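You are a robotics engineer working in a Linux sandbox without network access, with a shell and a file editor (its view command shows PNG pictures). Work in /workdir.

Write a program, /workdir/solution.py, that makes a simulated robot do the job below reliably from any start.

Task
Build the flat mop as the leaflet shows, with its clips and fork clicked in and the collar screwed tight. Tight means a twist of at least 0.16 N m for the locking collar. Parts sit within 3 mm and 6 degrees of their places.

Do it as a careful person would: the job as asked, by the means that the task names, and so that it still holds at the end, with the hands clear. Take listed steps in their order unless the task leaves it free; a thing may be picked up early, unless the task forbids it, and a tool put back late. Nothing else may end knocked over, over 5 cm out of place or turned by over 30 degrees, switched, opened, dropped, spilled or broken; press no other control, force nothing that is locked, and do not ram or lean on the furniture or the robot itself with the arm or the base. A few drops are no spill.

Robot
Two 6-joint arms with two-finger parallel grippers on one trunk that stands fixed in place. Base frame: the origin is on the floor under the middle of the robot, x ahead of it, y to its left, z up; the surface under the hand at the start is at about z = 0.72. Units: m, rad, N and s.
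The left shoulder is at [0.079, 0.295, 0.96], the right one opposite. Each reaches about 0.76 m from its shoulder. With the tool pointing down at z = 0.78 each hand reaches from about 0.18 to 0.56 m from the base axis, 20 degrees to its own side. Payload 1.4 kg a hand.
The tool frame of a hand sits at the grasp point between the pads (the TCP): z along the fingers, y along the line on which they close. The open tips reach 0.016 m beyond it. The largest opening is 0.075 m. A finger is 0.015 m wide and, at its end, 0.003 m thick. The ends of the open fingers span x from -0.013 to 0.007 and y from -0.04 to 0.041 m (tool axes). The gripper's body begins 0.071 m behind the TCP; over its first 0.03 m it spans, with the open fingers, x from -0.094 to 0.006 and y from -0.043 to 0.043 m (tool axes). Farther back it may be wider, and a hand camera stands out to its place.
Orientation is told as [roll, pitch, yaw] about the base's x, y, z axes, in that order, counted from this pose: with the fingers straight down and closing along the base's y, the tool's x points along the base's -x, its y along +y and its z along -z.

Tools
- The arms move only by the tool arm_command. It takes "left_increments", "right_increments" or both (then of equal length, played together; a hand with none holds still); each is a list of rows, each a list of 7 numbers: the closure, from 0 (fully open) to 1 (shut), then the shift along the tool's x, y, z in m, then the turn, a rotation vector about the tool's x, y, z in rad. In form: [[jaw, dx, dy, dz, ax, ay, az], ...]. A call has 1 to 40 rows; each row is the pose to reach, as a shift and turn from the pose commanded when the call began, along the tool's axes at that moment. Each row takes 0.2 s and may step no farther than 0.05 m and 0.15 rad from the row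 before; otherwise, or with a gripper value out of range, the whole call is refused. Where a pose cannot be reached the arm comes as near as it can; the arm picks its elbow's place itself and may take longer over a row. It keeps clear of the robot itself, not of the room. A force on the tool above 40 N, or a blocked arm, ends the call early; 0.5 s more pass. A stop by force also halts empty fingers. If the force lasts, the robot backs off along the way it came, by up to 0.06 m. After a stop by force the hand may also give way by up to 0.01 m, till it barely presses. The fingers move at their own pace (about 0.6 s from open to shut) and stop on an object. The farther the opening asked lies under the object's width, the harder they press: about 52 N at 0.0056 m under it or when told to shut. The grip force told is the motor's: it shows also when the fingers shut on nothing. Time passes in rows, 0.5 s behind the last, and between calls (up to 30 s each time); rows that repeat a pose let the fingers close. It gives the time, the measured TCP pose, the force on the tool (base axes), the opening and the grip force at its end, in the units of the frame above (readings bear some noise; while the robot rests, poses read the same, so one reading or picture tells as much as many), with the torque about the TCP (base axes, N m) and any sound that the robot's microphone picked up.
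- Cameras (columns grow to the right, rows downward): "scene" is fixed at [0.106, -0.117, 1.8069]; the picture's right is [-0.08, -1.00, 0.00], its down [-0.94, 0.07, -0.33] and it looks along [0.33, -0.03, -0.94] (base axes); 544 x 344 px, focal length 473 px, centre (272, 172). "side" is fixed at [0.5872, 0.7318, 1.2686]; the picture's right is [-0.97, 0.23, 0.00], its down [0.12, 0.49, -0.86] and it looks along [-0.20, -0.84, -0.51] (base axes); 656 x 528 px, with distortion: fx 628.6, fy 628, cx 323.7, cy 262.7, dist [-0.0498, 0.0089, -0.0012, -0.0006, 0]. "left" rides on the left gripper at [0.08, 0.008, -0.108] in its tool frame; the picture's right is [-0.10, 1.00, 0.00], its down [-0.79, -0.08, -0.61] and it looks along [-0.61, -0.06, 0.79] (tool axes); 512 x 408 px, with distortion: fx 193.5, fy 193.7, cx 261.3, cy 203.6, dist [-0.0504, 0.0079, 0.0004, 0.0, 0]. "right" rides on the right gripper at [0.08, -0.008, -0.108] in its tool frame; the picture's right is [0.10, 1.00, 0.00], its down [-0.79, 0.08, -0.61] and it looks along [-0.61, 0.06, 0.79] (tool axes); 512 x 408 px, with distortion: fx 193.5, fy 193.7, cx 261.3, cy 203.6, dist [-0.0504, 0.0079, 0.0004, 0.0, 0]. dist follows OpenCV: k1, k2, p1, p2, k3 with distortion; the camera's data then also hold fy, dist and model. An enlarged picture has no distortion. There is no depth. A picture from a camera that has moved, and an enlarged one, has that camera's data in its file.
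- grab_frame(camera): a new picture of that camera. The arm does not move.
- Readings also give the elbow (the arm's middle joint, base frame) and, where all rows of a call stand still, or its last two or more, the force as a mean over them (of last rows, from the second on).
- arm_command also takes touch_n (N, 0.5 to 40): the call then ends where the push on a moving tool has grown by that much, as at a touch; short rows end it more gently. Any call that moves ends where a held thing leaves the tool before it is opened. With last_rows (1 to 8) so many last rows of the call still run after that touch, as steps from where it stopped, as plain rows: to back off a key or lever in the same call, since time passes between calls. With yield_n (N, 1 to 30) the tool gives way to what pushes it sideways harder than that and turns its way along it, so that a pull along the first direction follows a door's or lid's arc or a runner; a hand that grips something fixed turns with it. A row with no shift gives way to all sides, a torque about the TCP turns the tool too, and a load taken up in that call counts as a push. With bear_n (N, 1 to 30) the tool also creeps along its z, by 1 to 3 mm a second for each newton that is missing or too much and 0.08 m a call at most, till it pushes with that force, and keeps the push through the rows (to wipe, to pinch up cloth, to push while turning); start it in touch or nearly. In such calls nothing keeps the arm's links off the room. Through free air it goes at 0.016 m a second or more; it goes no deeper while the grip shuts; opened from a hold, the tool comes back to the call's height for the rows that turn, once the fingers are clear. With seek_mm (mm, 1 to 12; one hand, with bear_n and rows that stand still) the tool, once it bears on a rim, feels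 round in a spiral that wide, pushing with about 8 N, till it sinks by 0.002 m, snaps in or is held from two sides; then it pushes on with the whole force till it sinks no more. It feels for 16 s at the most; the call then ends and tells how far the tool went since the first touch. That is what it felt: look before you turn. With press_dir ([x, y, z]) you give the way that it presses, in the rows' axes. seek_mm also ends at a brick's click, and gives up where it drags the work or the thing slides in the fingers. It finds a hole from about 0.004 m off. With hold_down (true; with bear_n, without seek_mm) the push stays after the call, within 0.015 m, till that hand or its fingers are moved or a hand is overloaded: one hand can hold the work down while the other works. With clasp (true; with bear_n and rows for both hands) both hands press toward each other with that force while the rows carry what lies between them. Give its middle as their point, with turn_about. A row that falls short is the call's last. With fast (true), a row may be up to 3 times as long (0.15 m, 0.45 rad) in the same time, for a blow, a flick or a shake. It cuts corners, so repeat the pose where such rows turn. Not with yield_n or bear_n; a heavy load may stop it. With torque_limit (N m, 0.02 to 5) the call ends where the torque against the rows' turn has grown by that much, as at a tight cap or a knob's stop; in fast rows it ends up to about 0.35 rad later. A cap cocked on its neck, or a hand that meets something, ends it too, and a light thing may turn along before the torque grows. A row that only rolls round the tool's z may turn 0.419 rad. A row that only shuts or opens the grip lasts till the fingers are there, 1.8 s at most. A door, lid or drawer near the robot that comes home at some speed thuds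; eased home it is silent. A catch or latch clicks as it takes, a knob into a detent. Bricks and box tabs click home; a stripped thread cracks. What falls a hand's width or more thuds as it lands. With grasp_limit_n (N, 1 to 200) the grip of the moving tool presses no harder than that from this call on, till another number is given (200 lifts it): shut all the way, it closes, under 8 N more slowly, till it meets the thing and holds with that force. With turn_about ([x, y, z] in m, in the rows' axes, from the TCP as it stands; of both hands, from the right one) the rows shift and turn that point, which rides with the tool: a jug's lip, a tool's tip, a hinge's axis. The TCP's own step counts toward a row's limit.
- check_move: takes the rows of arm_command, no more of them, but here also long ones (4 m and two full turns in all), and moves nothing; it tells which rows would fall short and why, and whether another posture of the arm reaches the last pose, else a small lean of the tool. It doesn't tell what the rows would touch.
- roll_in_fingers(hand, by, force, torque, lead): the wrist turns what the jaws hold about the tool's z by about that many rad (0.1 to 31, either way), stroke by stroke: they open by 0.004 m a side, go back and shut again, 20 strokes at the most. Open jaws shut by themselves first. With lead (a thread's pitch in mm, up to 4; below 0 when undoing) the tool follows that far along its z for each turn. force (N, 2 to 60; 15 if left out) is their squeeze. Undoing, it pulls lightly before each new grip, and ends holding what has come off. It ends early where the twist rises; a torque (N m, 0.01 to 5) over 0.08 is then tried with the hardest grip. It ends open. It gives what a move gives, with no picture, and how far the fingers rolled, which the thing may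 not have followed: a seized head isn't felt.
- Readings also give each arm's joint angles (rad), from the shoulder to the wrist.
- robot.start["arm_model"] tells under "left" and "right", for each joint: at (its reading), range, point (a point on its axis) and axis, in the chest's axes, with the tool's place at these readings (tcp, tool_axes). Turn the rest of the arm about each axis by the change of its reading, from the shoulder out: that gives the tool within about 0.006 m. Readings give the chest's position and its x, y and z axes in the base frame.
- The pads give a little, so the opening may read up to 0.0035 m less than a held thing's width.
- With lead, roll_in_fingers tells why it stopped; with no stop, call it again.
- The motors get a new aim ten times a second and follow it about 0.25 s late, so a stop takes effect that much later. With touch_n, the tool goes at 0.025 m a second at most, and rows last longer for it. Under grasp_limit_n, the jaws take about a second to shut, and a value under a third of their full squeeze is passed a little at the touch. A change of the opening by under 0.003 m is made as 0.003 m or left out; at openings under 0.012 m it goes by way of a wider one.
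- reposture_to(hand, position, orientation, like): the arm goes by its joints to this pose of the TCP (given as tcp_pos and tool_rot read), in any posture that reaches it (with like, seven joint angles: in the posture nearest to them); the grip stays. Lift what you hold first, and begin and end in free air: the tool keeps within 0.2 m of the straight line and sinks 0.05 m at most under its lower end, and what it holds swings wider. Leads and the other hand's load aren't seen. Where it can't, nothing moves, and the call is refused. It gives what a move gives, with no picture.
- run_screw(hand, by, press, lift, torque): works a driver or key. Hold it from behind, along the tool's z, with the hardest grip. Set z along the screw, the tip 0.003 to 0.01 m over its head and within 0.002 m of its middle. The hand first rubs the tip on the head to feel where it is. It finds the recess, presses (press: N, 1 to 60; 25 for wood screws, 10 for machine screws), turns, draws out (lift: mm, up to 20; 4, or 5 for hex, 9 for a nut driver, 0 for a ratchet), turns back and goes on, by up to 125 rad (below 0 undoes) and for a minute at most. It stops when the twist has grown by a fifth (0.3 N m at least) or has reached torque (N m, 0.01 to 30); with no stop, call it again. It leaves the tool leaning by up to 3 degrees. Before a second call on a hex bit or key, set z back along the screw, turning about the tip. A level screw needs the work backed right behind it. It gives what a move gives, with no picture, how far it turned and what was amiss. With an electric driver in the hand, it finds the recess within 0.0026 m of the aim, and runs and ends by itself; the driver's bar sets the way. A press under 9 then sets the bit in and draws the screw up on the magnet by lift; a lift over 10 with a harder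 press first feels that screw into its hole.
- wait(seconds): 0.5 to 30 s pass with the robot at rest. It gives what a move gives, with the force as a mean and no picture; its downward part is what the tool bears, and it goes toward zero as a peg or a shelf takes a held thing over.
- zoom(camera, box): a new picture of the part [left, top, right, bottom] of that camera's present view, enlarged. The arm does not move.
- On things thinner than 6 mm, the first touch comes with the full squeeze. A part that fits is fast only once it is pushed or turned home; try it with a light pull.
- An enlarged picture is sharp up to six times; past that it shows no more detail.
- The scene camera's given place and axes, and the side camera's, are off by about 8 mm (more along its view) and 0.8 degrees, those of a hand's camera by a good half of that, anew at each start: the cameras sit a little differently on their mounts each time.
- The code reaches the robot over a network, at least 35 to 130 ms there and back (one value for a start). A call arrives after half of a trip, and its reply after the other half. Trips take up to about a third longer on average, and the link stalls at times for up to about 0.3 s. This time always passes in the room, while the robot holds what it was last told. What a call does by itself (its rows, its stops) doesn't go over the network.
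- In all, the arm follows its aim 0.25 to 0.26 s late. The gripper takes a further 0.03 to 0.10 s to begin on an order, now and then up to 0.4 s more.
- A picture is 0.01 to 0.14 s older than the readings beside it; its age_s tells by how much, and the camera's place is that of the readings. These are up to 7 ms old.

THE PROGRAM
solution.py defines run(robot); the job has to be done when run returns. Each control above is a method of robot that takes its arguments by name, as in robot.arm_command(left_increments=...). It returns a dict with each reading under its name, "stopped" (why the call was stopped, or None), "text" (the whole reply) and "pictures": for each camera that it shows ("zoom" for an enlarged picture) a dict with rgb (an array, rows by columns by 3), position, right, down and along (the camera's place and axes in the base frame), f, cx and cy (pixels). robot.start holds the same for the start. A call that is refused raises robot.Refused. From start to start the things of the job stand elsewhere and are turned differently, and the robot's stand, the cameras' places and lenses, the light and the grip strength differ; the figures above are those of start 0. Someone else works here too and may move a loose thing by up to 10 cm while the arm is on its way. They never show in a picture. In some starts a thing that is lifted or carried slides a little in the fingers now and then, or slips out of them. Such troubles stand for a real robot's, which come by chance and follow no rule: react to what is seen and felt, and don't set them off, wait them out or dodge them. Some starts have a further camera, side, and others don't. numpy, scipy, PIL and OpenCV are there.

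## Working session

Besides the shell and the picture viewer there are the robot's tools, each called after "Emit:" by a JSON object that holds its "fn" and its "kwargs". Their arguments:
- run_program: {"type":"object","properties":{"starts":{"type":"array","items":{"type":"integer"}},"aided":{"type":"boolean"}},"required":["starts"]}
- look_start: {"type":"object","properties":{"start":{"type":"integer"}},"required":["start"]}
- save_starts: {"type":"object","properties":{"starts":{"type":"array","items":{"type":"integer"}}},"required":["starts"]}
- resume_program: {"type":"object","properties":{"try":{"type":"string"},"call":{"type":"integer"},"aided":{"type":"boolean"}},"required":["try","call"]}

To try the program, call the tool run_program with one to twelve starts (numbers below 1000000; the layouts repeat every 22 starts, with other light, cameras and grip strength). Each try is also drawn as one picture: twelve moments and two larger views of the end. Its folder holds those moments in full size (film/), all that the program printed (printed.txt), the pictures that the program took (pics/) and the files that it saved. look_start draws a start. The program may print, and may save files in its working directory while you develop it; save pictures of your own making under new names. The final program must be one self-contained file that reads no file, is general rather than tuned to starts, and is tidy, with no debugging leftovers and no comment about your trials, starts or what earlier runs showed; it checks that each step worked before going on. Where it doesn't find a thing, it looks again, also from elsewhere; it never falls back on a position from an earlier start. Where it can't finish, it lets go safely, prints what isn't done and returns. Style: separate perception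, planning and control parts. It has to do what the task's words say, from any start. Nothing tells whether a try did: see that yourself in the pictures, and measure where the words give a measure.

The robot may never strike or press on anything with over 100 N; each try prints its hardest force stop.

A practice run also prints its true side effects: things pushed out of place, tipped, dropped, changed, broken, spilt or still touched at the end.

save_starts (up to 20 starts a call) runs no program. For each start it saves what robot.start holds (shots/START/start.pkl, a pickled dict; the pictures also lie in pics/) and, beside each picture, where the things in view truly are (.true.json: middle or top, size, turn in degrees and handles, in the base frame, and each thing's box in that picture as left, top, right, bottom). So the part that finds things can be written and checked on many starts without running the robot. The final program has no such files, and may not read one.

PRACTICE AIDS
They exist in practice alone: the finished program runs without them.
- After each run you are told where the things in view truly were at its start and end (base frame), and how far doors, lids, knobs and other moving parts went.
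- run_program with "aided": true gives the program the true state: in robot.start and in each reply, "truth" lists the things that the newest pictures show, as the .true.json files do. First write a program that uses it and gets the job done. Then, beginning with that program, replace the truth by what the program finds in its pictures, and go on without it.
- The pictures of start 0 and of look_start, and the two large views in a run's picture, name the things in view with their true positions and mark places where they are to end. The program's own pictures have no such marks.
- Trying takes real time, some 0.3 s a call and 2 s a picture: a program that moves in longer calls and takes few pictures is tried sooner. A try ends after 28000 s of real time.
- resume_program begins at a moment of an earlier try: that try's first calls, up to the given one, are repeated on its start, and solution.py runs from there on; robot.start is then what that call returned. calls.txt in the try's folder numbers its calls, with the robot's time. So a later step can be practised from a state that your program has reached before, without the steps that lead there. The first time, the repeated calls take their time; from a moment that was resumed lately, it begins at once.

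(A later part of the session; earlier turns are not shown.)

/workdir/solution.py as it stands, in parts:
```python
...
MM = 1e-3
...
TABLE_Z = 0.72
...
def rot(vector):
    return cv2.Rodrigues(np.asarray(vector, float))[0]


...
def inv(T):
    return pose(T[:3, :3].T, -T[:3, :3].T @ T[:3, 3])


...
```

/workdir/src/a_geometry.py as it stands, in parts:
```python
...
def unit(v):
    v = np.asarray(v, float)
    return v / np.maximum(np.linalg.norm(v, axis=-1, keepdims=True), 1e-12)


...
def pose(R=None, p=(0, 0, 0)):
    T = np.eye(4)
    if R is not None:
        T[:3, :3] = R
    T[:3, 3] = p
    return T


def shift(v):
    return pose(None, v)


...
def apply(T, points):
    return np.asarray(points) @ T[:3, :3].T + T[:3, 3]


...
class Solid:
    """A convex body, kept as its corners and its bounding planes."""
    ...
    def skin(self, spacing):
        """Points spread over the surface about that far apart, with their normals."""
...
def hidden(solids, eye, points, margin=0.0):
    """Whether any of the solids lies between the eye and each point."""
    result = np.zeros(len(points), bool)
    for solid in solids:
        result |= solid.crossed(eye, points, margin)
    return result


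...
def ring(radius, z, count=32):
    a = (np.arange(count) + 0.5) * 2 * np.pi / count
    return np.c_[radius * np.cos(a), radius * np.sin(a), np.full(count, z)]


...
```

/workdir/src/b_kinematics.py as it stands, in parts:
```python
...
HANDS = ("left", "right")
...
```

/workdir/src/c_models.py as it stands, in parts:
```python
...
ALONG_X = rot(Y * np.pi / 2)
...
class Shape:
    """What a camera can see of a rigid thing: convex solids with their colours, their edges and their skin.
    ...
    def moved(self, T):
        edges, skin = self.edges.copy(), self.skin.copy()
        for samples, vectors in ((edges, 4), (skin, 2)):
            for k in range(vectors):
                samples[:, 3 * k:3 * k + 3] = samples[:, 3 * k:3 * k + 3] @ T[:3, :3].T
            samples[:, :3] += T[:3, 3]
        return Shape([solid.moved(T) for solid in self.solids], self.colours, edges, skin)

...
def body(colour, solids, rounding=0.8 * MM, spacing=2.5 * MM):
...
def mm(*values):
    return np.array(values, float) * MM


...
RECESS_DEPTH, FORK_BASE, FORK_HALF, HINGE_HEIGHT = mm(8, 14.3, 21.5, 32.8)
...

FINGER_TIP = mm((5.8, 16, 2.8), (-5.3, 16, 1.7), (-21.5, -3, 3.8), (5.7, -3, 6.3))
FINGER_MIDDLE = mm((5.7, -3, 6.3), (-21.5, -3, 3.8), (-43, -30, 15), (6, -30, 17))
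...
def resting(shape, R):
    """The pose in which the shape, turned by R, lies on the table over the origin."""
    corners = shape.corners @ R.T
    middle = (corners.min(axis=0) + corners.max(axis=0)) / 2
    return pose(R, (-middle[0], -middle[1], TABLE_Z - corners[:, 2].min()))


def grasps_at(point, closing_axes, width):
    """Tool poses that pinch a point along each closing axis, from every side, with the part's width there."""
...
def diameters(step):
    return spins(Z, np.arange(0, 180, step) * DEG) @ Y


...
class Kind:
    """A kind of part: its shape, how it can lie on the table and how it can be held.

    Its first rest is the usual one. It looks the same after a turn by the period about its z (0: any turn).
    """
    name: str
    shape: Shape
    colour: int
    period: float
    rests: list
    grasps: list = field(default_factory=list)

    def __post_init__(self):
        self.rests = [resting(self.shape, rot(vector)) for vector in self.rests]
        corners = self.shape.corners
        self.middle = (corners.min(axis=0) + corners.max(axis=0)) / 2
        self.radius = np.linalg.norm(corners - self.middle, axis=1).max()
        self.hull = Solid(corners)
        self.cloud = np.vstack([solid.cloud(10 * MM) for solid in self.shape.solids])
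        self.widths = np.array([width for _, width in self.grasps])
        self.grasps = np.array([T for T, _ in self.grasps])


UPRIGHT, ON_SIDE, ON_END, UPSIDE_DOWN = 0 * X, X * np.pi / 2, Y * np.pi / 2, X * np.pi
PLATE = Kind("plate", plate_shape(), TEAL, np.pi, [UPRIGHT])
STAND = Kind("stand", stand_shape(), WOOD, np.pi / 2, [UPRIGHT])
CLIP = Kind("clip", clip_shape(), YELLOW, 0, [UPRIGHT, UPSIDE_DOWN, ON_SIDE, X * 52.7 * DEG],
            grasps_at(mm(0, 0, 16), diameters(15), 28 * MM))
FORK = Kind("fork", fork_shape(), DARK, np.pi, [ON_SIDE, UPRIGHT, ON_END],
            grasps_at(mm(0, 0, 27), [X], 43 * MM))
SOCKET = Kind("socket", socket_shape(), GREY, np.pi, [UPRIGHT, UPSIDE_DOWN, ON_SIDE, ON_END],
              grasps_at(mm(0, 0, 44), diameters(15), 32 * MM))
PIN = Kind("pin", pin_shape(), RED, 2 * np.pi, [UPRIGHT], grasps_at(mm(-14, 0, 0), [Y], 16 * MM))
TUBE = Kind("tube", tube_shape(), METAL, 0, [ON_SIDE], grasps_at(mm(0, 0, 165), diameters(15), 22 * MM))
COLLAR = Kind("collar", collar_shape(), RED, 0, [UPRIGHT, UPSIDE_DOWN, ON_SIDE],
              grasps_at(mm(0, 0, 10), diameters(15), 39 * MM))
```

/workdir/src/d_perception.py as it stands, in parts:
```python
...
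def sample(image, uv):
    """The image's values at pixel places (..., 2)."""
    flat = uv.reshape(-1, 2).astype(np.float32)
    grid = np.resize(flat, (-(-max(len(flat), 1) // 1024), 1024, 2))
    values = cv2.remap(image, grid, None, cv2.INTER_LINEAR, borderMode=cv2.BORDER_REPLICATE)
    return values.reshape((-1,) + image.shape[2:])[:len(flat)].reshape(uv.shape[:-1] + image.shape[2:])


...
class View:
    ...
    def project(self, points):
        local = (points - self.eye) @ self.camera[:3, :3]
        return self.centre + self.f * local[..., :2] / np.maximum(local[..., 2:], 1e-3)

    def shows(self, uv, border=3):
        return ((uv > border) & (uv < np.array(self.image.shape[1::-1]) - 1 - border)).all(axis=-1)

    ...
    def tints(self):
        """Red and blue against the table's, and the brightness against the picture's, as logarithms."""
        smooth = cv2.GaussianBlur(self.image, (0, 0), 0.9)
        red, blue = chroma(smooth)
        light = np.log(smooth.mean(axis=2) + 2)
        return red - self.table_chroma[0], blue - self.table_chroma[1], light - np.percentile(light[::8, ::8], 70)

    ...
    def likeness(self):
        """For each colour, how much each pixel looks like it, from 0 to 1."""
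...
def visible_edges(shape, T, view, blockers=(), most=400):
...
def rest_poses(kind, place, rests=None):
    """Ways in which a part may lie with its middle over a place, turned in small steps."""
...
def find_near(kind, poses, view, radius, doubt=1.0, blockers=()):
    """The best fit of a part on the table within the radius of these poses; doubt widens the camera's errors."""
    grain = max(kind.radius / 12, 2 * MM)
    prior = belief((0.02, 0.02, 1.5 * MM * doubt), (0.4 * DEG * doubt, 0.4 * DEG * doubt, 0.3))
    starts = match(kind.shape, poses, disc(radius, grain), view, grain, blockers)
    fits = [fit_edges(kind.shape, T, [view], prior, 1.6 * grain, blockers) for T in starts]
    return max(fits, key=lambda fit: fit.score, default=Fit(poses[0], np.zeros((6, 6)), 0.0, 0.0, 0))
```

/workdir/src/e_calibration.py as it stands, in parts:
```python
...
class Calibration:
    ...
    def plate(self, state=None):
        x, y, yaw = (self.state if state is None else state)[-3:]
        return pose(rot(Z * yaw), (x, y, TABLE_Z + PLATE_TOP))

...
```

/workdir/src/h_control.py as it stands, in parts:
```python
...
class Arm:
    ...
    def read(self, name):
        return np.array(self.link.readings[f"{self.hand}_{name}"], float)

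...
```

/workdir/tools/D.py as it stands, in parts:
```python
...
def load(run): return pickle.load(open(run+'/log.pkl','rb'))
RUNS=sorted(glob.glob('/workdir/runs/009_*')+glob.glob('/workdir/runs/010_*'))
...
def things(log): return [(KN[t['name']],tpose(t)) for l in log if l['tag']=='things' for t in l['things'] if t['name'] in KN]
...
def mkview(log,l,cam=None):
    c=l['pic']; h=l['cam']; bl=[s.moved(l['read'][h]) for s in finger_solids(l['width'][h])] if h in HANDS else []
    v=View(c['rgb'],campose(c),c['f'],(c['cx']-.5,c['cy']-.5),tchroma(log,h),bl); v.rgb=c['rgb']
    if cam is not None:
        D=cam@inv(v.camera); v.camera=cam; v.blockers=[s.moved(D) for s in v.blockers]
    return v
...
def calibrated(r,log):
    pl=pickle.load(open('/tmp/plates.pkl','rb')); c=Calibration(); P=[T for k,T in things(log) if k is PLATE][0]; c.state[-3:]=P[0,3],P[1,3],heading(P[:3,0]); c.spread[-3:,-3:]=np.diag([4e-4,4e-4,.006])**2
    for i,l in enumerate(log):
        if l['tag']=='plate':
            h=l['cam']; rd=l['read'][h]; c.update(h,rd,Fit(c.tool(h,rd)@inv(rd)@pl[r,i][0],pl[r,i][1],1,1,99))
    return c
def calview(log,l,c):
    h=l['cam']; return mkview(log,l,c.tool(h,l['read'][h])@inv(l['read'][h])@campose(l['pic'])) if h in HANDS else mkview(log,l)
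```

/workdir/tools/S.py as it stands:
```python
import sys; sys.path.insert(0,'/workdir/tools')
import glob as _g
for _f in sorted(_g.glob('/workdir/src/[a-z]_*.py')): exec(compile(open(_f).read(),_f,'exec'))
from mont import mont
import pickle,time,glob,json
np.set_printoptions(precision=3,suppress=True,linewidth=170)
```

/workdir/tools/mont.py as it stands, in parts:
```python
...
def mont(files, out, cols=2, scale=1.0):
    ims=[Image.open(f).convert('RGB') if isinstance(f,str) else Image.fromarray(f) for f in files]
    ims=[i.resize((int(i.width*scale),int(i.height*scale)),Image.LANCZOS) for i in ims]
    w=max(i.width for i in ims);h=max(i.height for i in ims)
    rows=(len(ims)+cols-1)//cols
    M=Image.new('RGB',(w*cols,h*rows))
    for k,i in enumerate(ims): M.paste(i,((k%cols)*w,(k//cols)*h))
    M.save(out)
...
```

View /workdir/view/a.png

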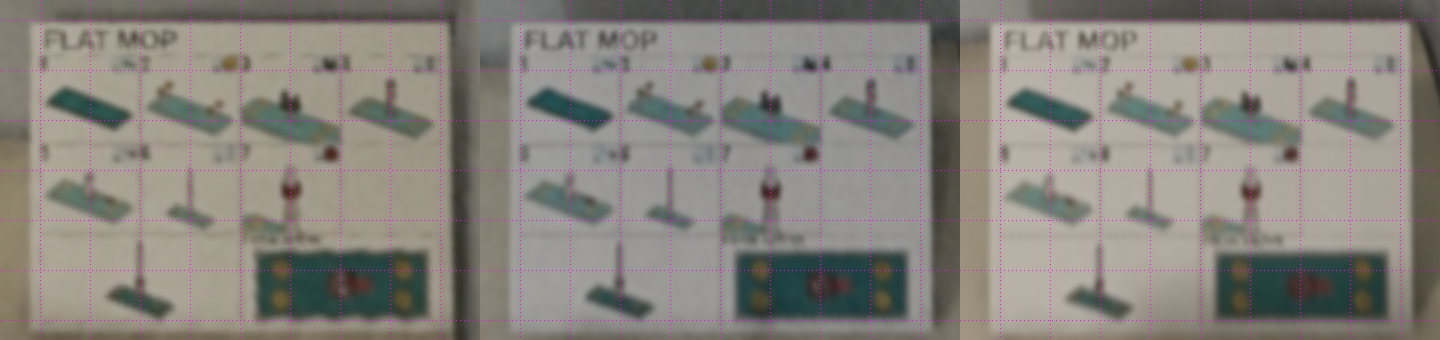

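```bash
cd /workdir; python - <<'E'
s=open('src/c_models.py').read()
s=s.replace('''FINGER_TIP = ''','''def leaflet_shape():
    """The leaning sheet with its large picture of the plate, which lies over the origin."""
    def sheet(colour, sides, ends, lift):
        return body(colour, [Solid(mm(*[(0.516 * s - 24 - lift + d, y, 0.855 * s) for s in ends for y in sides
                                        for d in (0, 0.5)]))], 0, 8 * MM)

    prop = Solid(mm(*[(x, y, z) for x, z in ((-23, 0), (137, 265), (170, 0)) for y in (-108, 312)]))
    paper, picture = sheet(CLOTH, (-108, 312), (0, 310), 0), sheet(TEAL, (-86, 86), (14, 80), 1)
    return picture + Shape([prop], [CLOTH], paper.edges, paper.skin[::12])


FINGER_TIP = ''',1)
s=s.replace('''STAND = Kind(''','''LEAFLET = Kind("leaflet", leaflet_shape(), TEAL, 2 * np.pi, [UPRIGHT], centred=False)
STAND = Kind(''')
s=s.replace('''    grasps: list = field(default_factory=list)

    def __post_init__(self):
        self.rests = [resting(self.shape, rot(vector)) for vector in self.rests]
''','''    grasps: list = field(default_factory=list)
    centred: bool = True

    def __post_init__(self):
        self.rests = [resting(self.shape, rot(vector)) if self.centred else shift(TABLE_Z * Z) for vector in self.rests]
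''')
s=s.replace("grasps_at(mm(0, 0, 16), diameters(15), 28 * MM))","grasps_at(mm(0, 0, 15.8), diameters(15), 28 * MM) + grasps_at(mm(0, 0, 18), diameters(15), 28 * MM))")
open('src/c_models.py','w').write(s)
E
cat > src/e_search.py <<'E'
# =============================================================================
# Perception: searching the table
# =============================================================================

CELL = 3 * MM
GRID = np.stack(np.meshgrid(np.arange(0.17, 0.88, CELL), np.arange(-0.9, 0.6, CELL), indexing="ij"), axis=-1)
BLOBS = {PLATE: (0.018, 0.04), LEAFLET: (0.04, 0.035), STAND: (0.035, 0.025), CLIP: (0.014, 0.01),
         FORK: (0.018, 0.015), SOCKET: (0.04, 0.013), PIN: (0.008, 0.008), TUBE: (0.011, 0.009),
         COLLAR: (0.015, 0.014)}


@dataclass(eq=False)
class Thing:
    """A thing on the table. Once it is built in, its seat is its pose on the plate."""
    kind: Kind
    pose: np.ndarray
    score: float = 1.0
    seat: np.ndarray = None

    @property
    def middle(self):
        return apply(self.pose, self.kind.middle)

    @property
    def hull(self):
        return self.kind.hull.moved(self.pose)

    @property
    def solids(self):
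        return [solid.moved(self.pose) for solid in self.kind.shape.solids]


def from_above(view, image, height):
    """An image of the view laid out on the table's grid at a height, and the cells that the view shows."""
    points = np.dstack([GRID, np.full(GRID.shape[:2], TABLE_Z + height)])
    uv = view.project(points)
    shown = view.shows(uv) & ((points - view.eye) @ view.camera[:3, 2] > 0.03)
    return sample(image, uv) * shown, shown


def blobs(kind, view, blockers, most):
    """Places where the view shows a patch of the part's colour and about its size."""
    height, size = BLOBS[kind]
    like, shown = from_above(view, view.likeness[kind.colour], height)
    inner, outer, known = (cv2.GaussianBlur(image, (0, 0), share * size / CELL)
                           for image, share in ((like, 0.5), (like, 1.6), (shown.astype(np.float32), 1.6)))
    response = (inner - outer / np.maximum(known, 0.3)) * shown
    peaks = (response > 0.12) & (response == cv2.dilate(response, np.ones((2 * int(1.5 * size / CELL) + 1,) * 2)))
    places = np.c_[GRID[peaks], np.full(peaks.sum(), TABLE_Z + height)][np.argsort(-response[peaks])]
    return places[~hidden([*view.blockers, *blockers], view.eye, places, 6 * MM)][:most]


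def search(kind, views, known, most, rests=1, doubt=3.0):
    """The things of a kind that the views show apart from the known ones, the clearest first."""
    found = []
    for view in views:
        blockers = [solid for thing in known for solid in thing.solids]
        for place in blobs(kind, view, blockers, most + 2):
            if any(thing.score > 0.75 and np.linalg.norm((thing.middle - place)[:2]) < 0.03 for thing in found):
                continue
            fit = find_near(kind, rest_poses(kind, place, rests), view, 0.01 + 0.45 * BLOBS[kind][1] + kind.radius / 4,
                            doubt, blockers)
            found.append(Thing(kind, fit.pose, fit.score * standing_out(kind, fit.pose, view)))
    distinct = []
    for thing in sorted(found, key=lambda thing: -thing.score):
        if all(np.linalg.norm((thing.middle - other.middle)[:2]) > max(0.026, kind.radius) for other in distinct):
            distinct.append(thing)
    return distinct


def standing_out(kind, T, view):
    """How much of the shape's outline has another colour beside it."""
    edges = visible_edges(kind.shape, T, view)
    ours = edges.outline & (edges.colour == kind.colour)
    if not ours.any():
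        return 0.0
    beside = edges.points + 2 * (edges.outside - edges.points)
    return 1 - 0.6 * view.like(edges.colour[ours], view.project(apply(T, beside[ours]))).mean()


def bare_table(views):
    """The cells in which some view shows nothing but the table."""
    bare = np.zeros(GRID.shape[:2], bool)
    for view in views:
        red, blue, light = view.tints
        plain = (np.abs(blue - red) < 0.11) & (np.abs(red) < 0.07) & (light > -1.2)
        bare |= from_above(view, plain.astype(np.float32), 0)[0] > 0.5
    return cv2.medianBlur(bare.astype(np.uint8), 5) > 0


def right_edge(bare):
    """The y at which the table ends on the right, where a wall may stand."""
    share = bare[(GRID[:, 0, 0] > 0.25) & (GRID[:, 0, 0] < 0.58)].mean(axis=0)
    solid = np.convolve(share > 0.45, np.ones(15), "full")[14:] == 15
    return GRID[0, solid.argmax(), 1]


def hole_darkness(T, view):
    """How much darker the view is in the socket's cross hole than around it, if it shows one."""
    eye = apply(inv(T), view.eye)
    centre = np.array([np.sign(eye[0]) * 11.8 * MM, 0, HINGE_HEIGHT - FORK_BASE])
    if abs(unit(eye - centre)[0]) < 0.2:
        return None
    inside, around = (np.median(sample(view.tints[2], view.project(apply(T, centre + ring(r, 0, 12) @ ALONG_X.T))))
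                      for r in mm(1.3, 5.5))
    return float(around - inside)
E
cat > /tmp/t8.py <<'E'
from D import *
COUNT={CLIP:4}; ims=[]
for r in RUNS:
    st,log=load(r); c=calibrated(r,log); th=things(log); t0=time.time()
    V={cam:[calview(log,l,c) for l in log if l['tag']=='survey' and l['cam']==cam] for cam in('scene',)+HANDS}
    o=[]
    wide=[mkview(log,log[0])]; known=[]
    for k,vs in ((PLATE,wide),(LEAFLET,wide),(STAND,wide),*[(k,V['right']+V['left']+V['scene']) for k in (CLIP,COLLAR,PIN,FORK,SOCKET)]):
        n=COUNT.get(k,1); F=search(k,vs,known,n,doubt=10 if vs is wide else 3)
        e=[min([np.linalg.norm((apply(T,k.middle)-f.middle)[:2]) for kk,T in th if kk is k],default=0)*1000 for f in F]
        o.append(k.name[:3]+' '+' '.join('%.2f%s'%(f.score,'/%.0f'%x if x<35 else '!') for f,x in list(zip(F,e))[:n+1])); 
        if k is LEAFLET: o.append(str(F[0].pose[:2,3].round(2)))
        if vs is wide and k is not LEAFLET: known+=[Thing(k,T) for kk,T in th if kk is k]
        else: known+=F[:n]
        if k is STAND: known+=[Thing(kk,T) for kk,T in th if kk is TUBE]
    b=bare_table(V['right']+V['left']+V['scene']); ims.append(np.dstack([b[::-1,::-1]*255]*3).astype(np.uint8))
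    print(r[-2:],'%.0fs'%(time.time()-t0),*o,'edge %.2f'%right_edge(b))
mont(ims,'/workdir/view/a.png',4,0.7)
E
tools/py /tmp/t8.py
```

```text
t1 22s pla 0.88/17 0.05! lea 0.75/0 0.22/0 [ 0.73 -0.55] sta 0.59/13 0.28! cli 0.73/5 0.72/15 0.72/17 0.69/18 0.41/27 col 0.83/10 0.12! pin 0.87/7 0.27! for 0.73/8 0.42! soc 0.66/4 0.41! edge -0.69
t3 22s pla 0.41/26 0.13! lea 0.78/0 0.15/0 [ 0.78 -0.54] sta 0.61/17 0.17! cli 0.75/7 0.73/7 0.61/13 0.55/8 0.54/22 col 0.78/19 0.66/11 pin 0.76/2 0.43! for 0.56/9 0.37! soc 0.55/18 0.34! edge -0.65
11 25s pla 0.95/1 0.14! lea 0.63/0 0.15/0 [ 0.73 -0.56] sta 0.23/14 0.14! cli 0.66/6 0.66/4 0.60/10 0.54/1 0.20! col 0.76/4 0.34! pin 0.80/8 0.53! for 0.63/5 0.26! soc 0.73/3 0.33! edge -0.70
14 26s pla 0.57/18 0.12! lea 0.77/0 0.15/0 [ 0.7 -0.6] sta 0.80/9 0.18! cli 0.71/11 0.71/2 0.62/12 0.61/12 0.17! col 0.77/3 0.16! pin 0.78/11 0.19! for 0.66/6 0.31! soc 0.67/9 0.25! edge -0.72
15 23s pla 0.64/8 0.10! lea 0.80/0 0.19/0 [ 0.66 -0.73] sta 0.59/12 0.20! cli 0.62/30 0.61/7 0.61/32 0.60/26 0.60/3 col 0.71/11 0.60/25 pin 0.61/12 0.42! for 0.78/15 0.54! soc 0.73/12 0.31! edge -0.84
17 25s pla 0.72/8 0.09! lea 0.77/0 0.24/0 [ 0.74 -0.48] sta 0.49/0 0.18/0 cli 0.76/6 0.58/3 0.58/4 0.52/2 col 0.90/1 0.11! pin 0.53/8 0.47! for 0.63/8 0.32! soc 0.64/8 0.36! edge -0.64
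18 26s pla 0.43/33 0.10! lea 0.78/0 0.18/0 [ 0.71 -0.35] sta 0.67/20 0.13! cli 0.74/5 0.71/20 0.60/20 0.54/7 0.48/7 col 0.68/6 0.12! pin 0.74/3 0.53! for 0.82/18 0.43! soc 0.56/20 0.43! edge -0.55
t2 24s pla 0.36! 0.18! lea 0.71/0 0.30/0 [ 0.74 -0.59] sta 0.63/15 0.18! cli 0.75/12 0.58/13 0.57/12 0.55/13 0.52/16 col 0.82/4 0.12! pin 0.81/3 for 0.70/11 0.33! soc 0.83/5 0.33! edge -0.66
t5 23s pla 0.80/18 0.04! lea 0.75/0 0.17/0 [ 0.75 -0.49] sta 0.75/6 0.30! cli 0.72/9 0.72/9 0.51/14 0.49/11 0.28/13 col 0.85/1 0.13! pin 0.76/9 0.50! for 0.76/10 0.33! soc 0.74/8 0.40! edge -0.64
t9 24s pla 0.39/26 0.13! lea 0.81/0 0.15/0 [ 0.69 -0.64] sta 0.84/0 0.20/0 cli 0.80/1 0.77/2 0.71/13 0.70/13 0.68! col 0.77/7 0.17! pin 0.81/4 0.71! for 0.67/16 0.51! soc 0.67/14 0.49! edge -0.90
```

View /workdir/view/a.png

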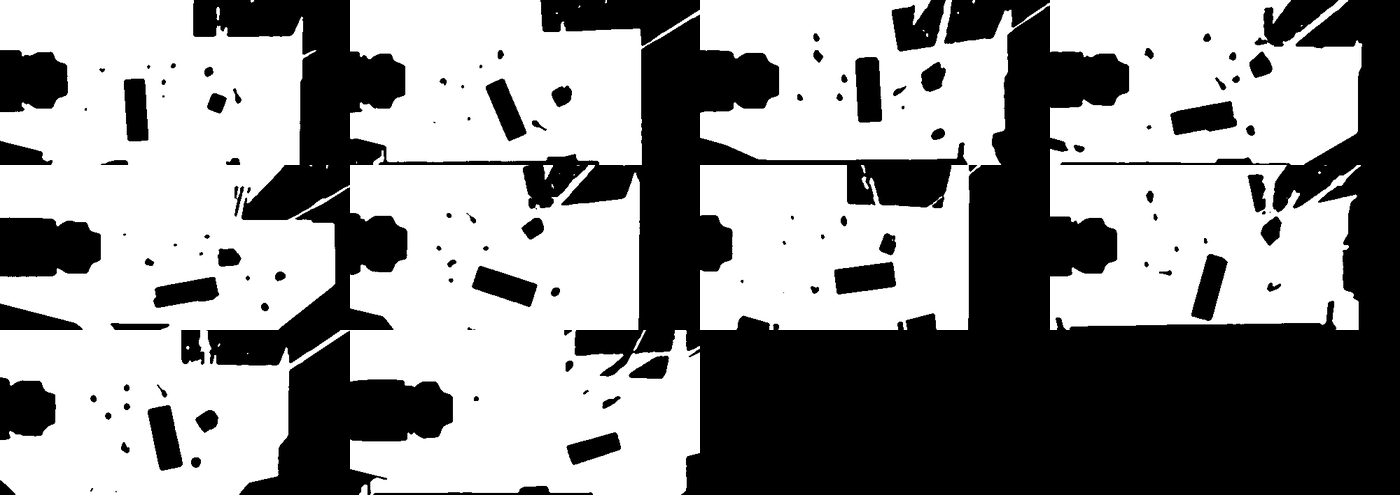

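```bash
cd /workdir && ls -la src tools && wc -l src/*.py
```

```text
src:
total 72
drwxr-xr-x 2 agent agent  4096 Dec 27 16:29 .
drwxr-xr-x 9 agent agent  4096 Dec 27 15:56 ..
-rw-r--r-- 1 agent agent  5981 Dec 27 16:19 a_geometry.py
-rw-r--r-- 1 agent agent  2683 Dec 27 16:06 b_kinematics.py
-rw-r--r-- 1 agent agent 10845 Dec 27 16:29 c_models.py
-rw-r--r-- 1 agent agent 14918 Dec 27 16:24 d_perception.py
-rw-r--r-- 1 agent agent  3301 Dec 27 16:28 e_calibration.py
-rw-r--r-- 1 agent agent  4790 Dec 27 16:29 e_search.py
-rw-r--r-- 1 agent agent  6196 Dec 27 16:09 f_planning.py
-rw-r--r-- 1 agent agent  3629 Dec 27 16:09 h_control.py

tools:
total 68
drwxr-xr-x 2 agent agent 4096 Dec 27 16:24 .
drwxr-xr-x 9 agent agent 4096 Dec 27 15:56 ..
-rw-r--r-- 1 agent agent 2386 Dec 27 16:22 D.py
-rw-r--r-- 1 agent agent  273 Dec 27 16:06 S.py
-rw-r--r-- 1 agent agent  395 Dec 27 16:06 build.py
-rw-r--r-- 1 agent agent 4215 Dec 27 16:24 dims.py
-rw-r--r-- 1 agent agent 1242 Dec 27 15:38 kin.py
-rw-r--r-- 1 agent agent 2851 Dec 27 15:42 lab.py
-rw-r--r-- 1 agent agent 1047 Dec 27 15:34 lay.py
-rw-r--r-- 1 agent agent  573 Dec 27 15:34 mont.py
-rw-r--r-- 1 agent agent 7841 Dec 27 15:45 pm.py
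-rwxr-xr-x 1 agent agent  108 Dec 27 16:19 py
-rw-r--r-- 1 agent agent  790 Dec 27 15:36 reach.py
-rw-r--r-- 1 agent agent  472 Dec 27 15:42 show.py
-rw-r--r-- 1 agent agent 3601 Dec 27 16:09 x_collect.py
  187 src/a_geometry.py
   54 src/b_kinematics.py
  241 src/c_models.py
  283 src/d_perception.py
   64 src/e_calibration.py
  106 src/e_search.py
  121 src/f_planning.py
   94 src/h_control.py
 1150 total
```

```bash
cd /workdir && cat src/a_geometry.py src/b_kinematics.py
```

```text
"""Builds the flat mop with two arms: clips, fork, socket, pin, tube and collar.

The file has four parts: geometry and part models, perception, planning and control.
Poses are 4 x 4 matrices; units are m, rad, N and s.
"""
import itertools
from dataclasses import dataclass, field
from functools import cached_property

import cv2
import numpy as np
from scipy.sparse.csgraph import dijkstra
from scipy.spatial import ConvexHull
from scipy.spatial.transform import Rotation

MM = 1e-3
DEG = np.pi / 180
X, Y, Z = np.eye(3)
TABLE_Z = 0.72


# =============================================================================
# Geometry
# =============================================================================

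def unit(v):
    v = np.asarray(v, float)
    return v / np.maximum(np.linalg.norm(v, axis=-1, keepdims=True), 1e-12)


def rot(vector):
    return cv2.Rodrigues(np.asarray(vector, float))[0]


def rotvec(R):
    return Rotation.from_matrix(R).as_rotvec()


def pose(R=None, p=(0, 0, 0)):
    T = np.eye(4)
    if R is not None:
        T[:3, :3] = R
    T[:3, 3] = p
    return T


def shift(v):
    return pose(None, v)


def turn(vector, about=(0, 0, 0)):
    R = rot(vector)
    return pose(R, about - R @ about)


def inv(T):
    return pose(T[:3, :3].T, -T[:3, :3].T @ T[:3, 3])


def apply(T, points):
    return np.asarray(points) @ T[:3, :3].T + T[:3, 3]


def nudge(T, step):
    """T shifted by step[:3] and turned about its own origin by step[3:], in the outer axes."""
    return pose(rot(step[3:]) @ T[:3, :3], T[:3, 3] + step[:3])


def gap(A, B):
    """The step that nudges A onto B."""
    return np.r_[B[:3, 3] - A[:3, 3], rotvec(B[:3, :3] @ A[:3, :3].T)]


def between(A, B, share):
    return nudge(A, gap(A, B) * share)


def angle(a, b):
    return np.arccos(np.clip(unit(a) @ unit(b), -1, 1))


def wrap(a, period=2 * np.pi):
    return (a + period / 2) % period - period / 2


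def heading(v):
    return np.arctan2(v[1], v[0])


def align(a, b):
    """The least rotation that takes direction a onto b."""
    axis = np.cross(a, b)
    if np.linalg.norm(axis) < 1e-9:
        axis = np.cross(a, X if abs(a[0]) < 0.9 else Y)
    return rot(unit(axis) * angle(a, b))


def frame_along(axis, origin=(0, 0, 0)):
    return pose(align(Z, axis), origin)


def transforms(R, p):
    """Poses (..., 4, 4) from rotations (..., 3, 3) and places (..., 3)."""
    T = np.zeros(np.broadcast_shapes(np.shape(R)[:-2], np.shape(p)[:-1]) + (4, 4))
    T[..., :3, :3], T[..., :3, 3], T[..., 3, 3] = R, p, 1
    return T


def spins(axis, angles):
    """Rotations (..., 3, 3) about one axis."""
    K = np.cross(np.eye(3), axis)
    a = np.asarray(angles, float)[..., None, None]
    return np.eye(3) + np.sin(a) * K + (1 - np.cos(a)) * K @ K


class Solid:
    """A convex body, kept as its corners and its bounding planes."""

    def __init__(self, corners, planes=None):
        self.corners = np.asarray(corners, float)
        if planes is None:
            planes = ConvexHull(self.corners).equations
            planes = planes[np.unique(np.round(planes, 6), axis=0, return_index=True)[1]]
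        self.planes = planes
        self.low, self.high = self.corners.min(axis=0), self.corners.max(axis=0)

    def moved(self, T):
        return Solid(apply(T, self.corners), self.planes @ inv(T))

    def crossed(self, eye, points, margin=0.0):
        """Whether the line of sight from eye to each point runs through the body."""
        height = self.planes[:, :3] @ eye + self.planes[:, 3] - margin
        slope = (points - eye) @ self.planes[:, :3].T
        slope[np.abs(slope) < 1e-12] = 1e-12
        at = -height / slope
        enter = np.where(slope < 0, at, 0).max(axis=1)
        leave = np.where(slope > 0, at, 1).min(axis=1)
        return np.maximum(enter, 0) < np.minimum(leave, 1)

    def distance(self, points):
        """A lower bound of each point's distance from the body; below zero inside."""
        return (points @ self.planes[:, :3].T + self.planes[:, 3]).max(axis=-1)

    def edges(self):
        """Both ends of every edge and the normals of the two faces that meet in it."""
        hull = ConvexHull(self.corners)
        normals = hull.equations[:, :3]
        face, corner = np.nonzero(hull.neighbors > np.arange(len(normals))[:, None])
        other = hull.neighbors[face, corner]
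        bent = (normals[face] * normals[other]).sum(axis=1) < 0.9999
        ends = [self.corners[hull.simplices[face, (corner + k) % 3]][bent] for k in (1, 2)]
        return ends[0], ends[1], normals[face][bent], normals[other][bent]

    def skin(self, spacing):
        """Points spread over the surface about that far apart, with their normals."""
        hull = ConvexHull(self.corners)
        a, b, c = self.corners[hull.simplices].transpose(1, 0, 2)
        area = np.cumsum(np.linalg.norm(np.cross(b - a, c - a), axis=1)) / 2
        k = np.arange(int(area[-1] / spacing**2) + 1) + 0.5
        face = np.searchsorted(area, k / len(k) * area[-1])
        u, v = np.sqrt(k * 0.7548777 % 1)[:, None], (k * 0.5698403 % 1)[:, None]
        return a[face] * (1 - u) + b[face] * u * (1 - v) + c[face] * u * v, hull.equations[face, :3]

    def cloud(self, spacing):
        return np.vstack([self.corners, self.skin(spacing)[0]])


def hidden(solids, eye, points, margin=0.0):
    """Whether any of the solids lies between the eye and each point."""
    result = np.zeros(len(points), bool)
    for solid in solids:
        result |= solid.crossed(eye, points, margin)
    return result


def box(low, high):
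    return Solid(list(itertools.product(*zip(low, high))))


def ring(radius, z, count=32):
    a = (np.arange(count) + 0.5) * 2 * np.pi / count
    return np.c_[radius * np.cos(a), radius * np.sin(a), np.full(count, z)]


def drum(profile, frame=np.eye(4), count=32):
    """A round convex body about the frame's z from (radius, z) pairs."""
    return Solid(apply(frame, np.vstack([ring(r, z, count) for r, z in profile])))


# =============================================================================
# The arms' kinematics
# =============================================================================

HANDS = ("left", "right")
ARM_BASE = {"left": np.array([0.06, 0.3, 0.96]), "right": np.array([0.06, -0.3, 0.96])}
TOOL_DOWN = np.diag([-1.0, 1.0, -1.0])
SHOULDER_OUT, UPPER_ARM, FOREARM, FOREARM_BEND = 0.02, 0.264, 0.25224, 0.24017
WRIST_LINK = 0.074
WRIST_IN_TOOL = np.array([-0.044, 0.0, -0.1663])
JOINT_LOW = np.array([-2.58, -1.535, FOREARM_BEND, -1.535, -1.535, -2.059])
JOINT_HIGH = np.array([2.58, 2.059, 3.054, 1.535, 1.535, 2.059])


def tool_pose(p, yaw=0.0, tilt=0.0):
    """Fingers closing level; a positive tilt points them along the yaw with the camera below."""
    return pose(rot(Z * yaw) @ rot(-Y * tilt) @ TOOL_DOWN, p)


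def links(hand, q):
    """The frames (..., 7, 4, 4) behind each of the six joints and at the tool, for angles (..., 6)."""
    offsets = (ARM_BASE[hand], SHOULDER_OUT * X, UPPER_ARM * Z, FOREARM * rot(-Y * FOREARM_BEND)[:, 2],
               WRIST_LINK * Z, 0 * Z)
    frames = [np.eye(4)]
    for k, (offset, axis) in enumerate(zip(offsets, (Z, Y, Y, Y, X, Z))):
        frames.append(frames[-1] @ transforms(spins(axis, q[..., k]), offset))
    return np.stack(frames[1:] + [frames[-1] @ shift(-WRIST_IN_TOOL)], axis=-3)


def forward(hand, q):
    return links(hand, np.asarray(q))[..., -1, :, :]


def inverse(hand, T):
    """Elbow-up joint angles for poses (..., 4, 4), their least room to a limit, and the spare reach."""
    R = T[..., :3, :3]
    wrist = T[..., :3, 3] + R @ WRIST_IN_TOOL - ARM_BASE[hand]
    q0 = np.arctan2(wrist[..., 1], wrist[..., 0])
    out = np.stack([np.cos(q0), np.sin(q0), 0 * q0], axis=-1)
    side = np.stack([-np.sin(q0), np.cos(q0), 0 * q0], axis=-1)
    lateral = np.einsum("...i,...ij->...j", side, R)
    pitch = wrap(np.arctan2((out * R[..., 2]).sum(-1), R[..., 2, 2]) - 2.4) + 2.4
    r = np.hypot(wrist[..., 0], wrist[..., 1]) - SHOULDER_OUT - WRIST_LINK * np.sin(pitch)
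    h = wrist[..., 2] - WRIST_LINK * np.cos(pitch)
    span = np.hypot(r, h)
    bend = np.arccos(np.clip((span**2 - UPPER_ARM**2 - FOREARM**2) / (2 * UPPER_ARM * FOREARM), -1, 1))
    q1 = np.arctan2(r, h) - np.arctan2(FOREARM * np.sin(bend), UPPER_ARM + FOREARM * np.cos(bend))
    q2 = bend + FOREARM_BEND
    q = np.stack([q0, q1, q2, pitch - q1 - q2, -np.arcsin(np.clip(lateral[..., 2], -1, 1)),
                  np.arctan2(lateral[..., 0], lateral[..., 1])], axis=-1)
    room = np.minimum(q - JOINT_LOW, JOINT_HIGH - q)
    return q, np.delete(room, 2, axis=-1).min(axis=-1), np.minimum(UPPER_ARM + FOREARM - span, span - 0.095)
```

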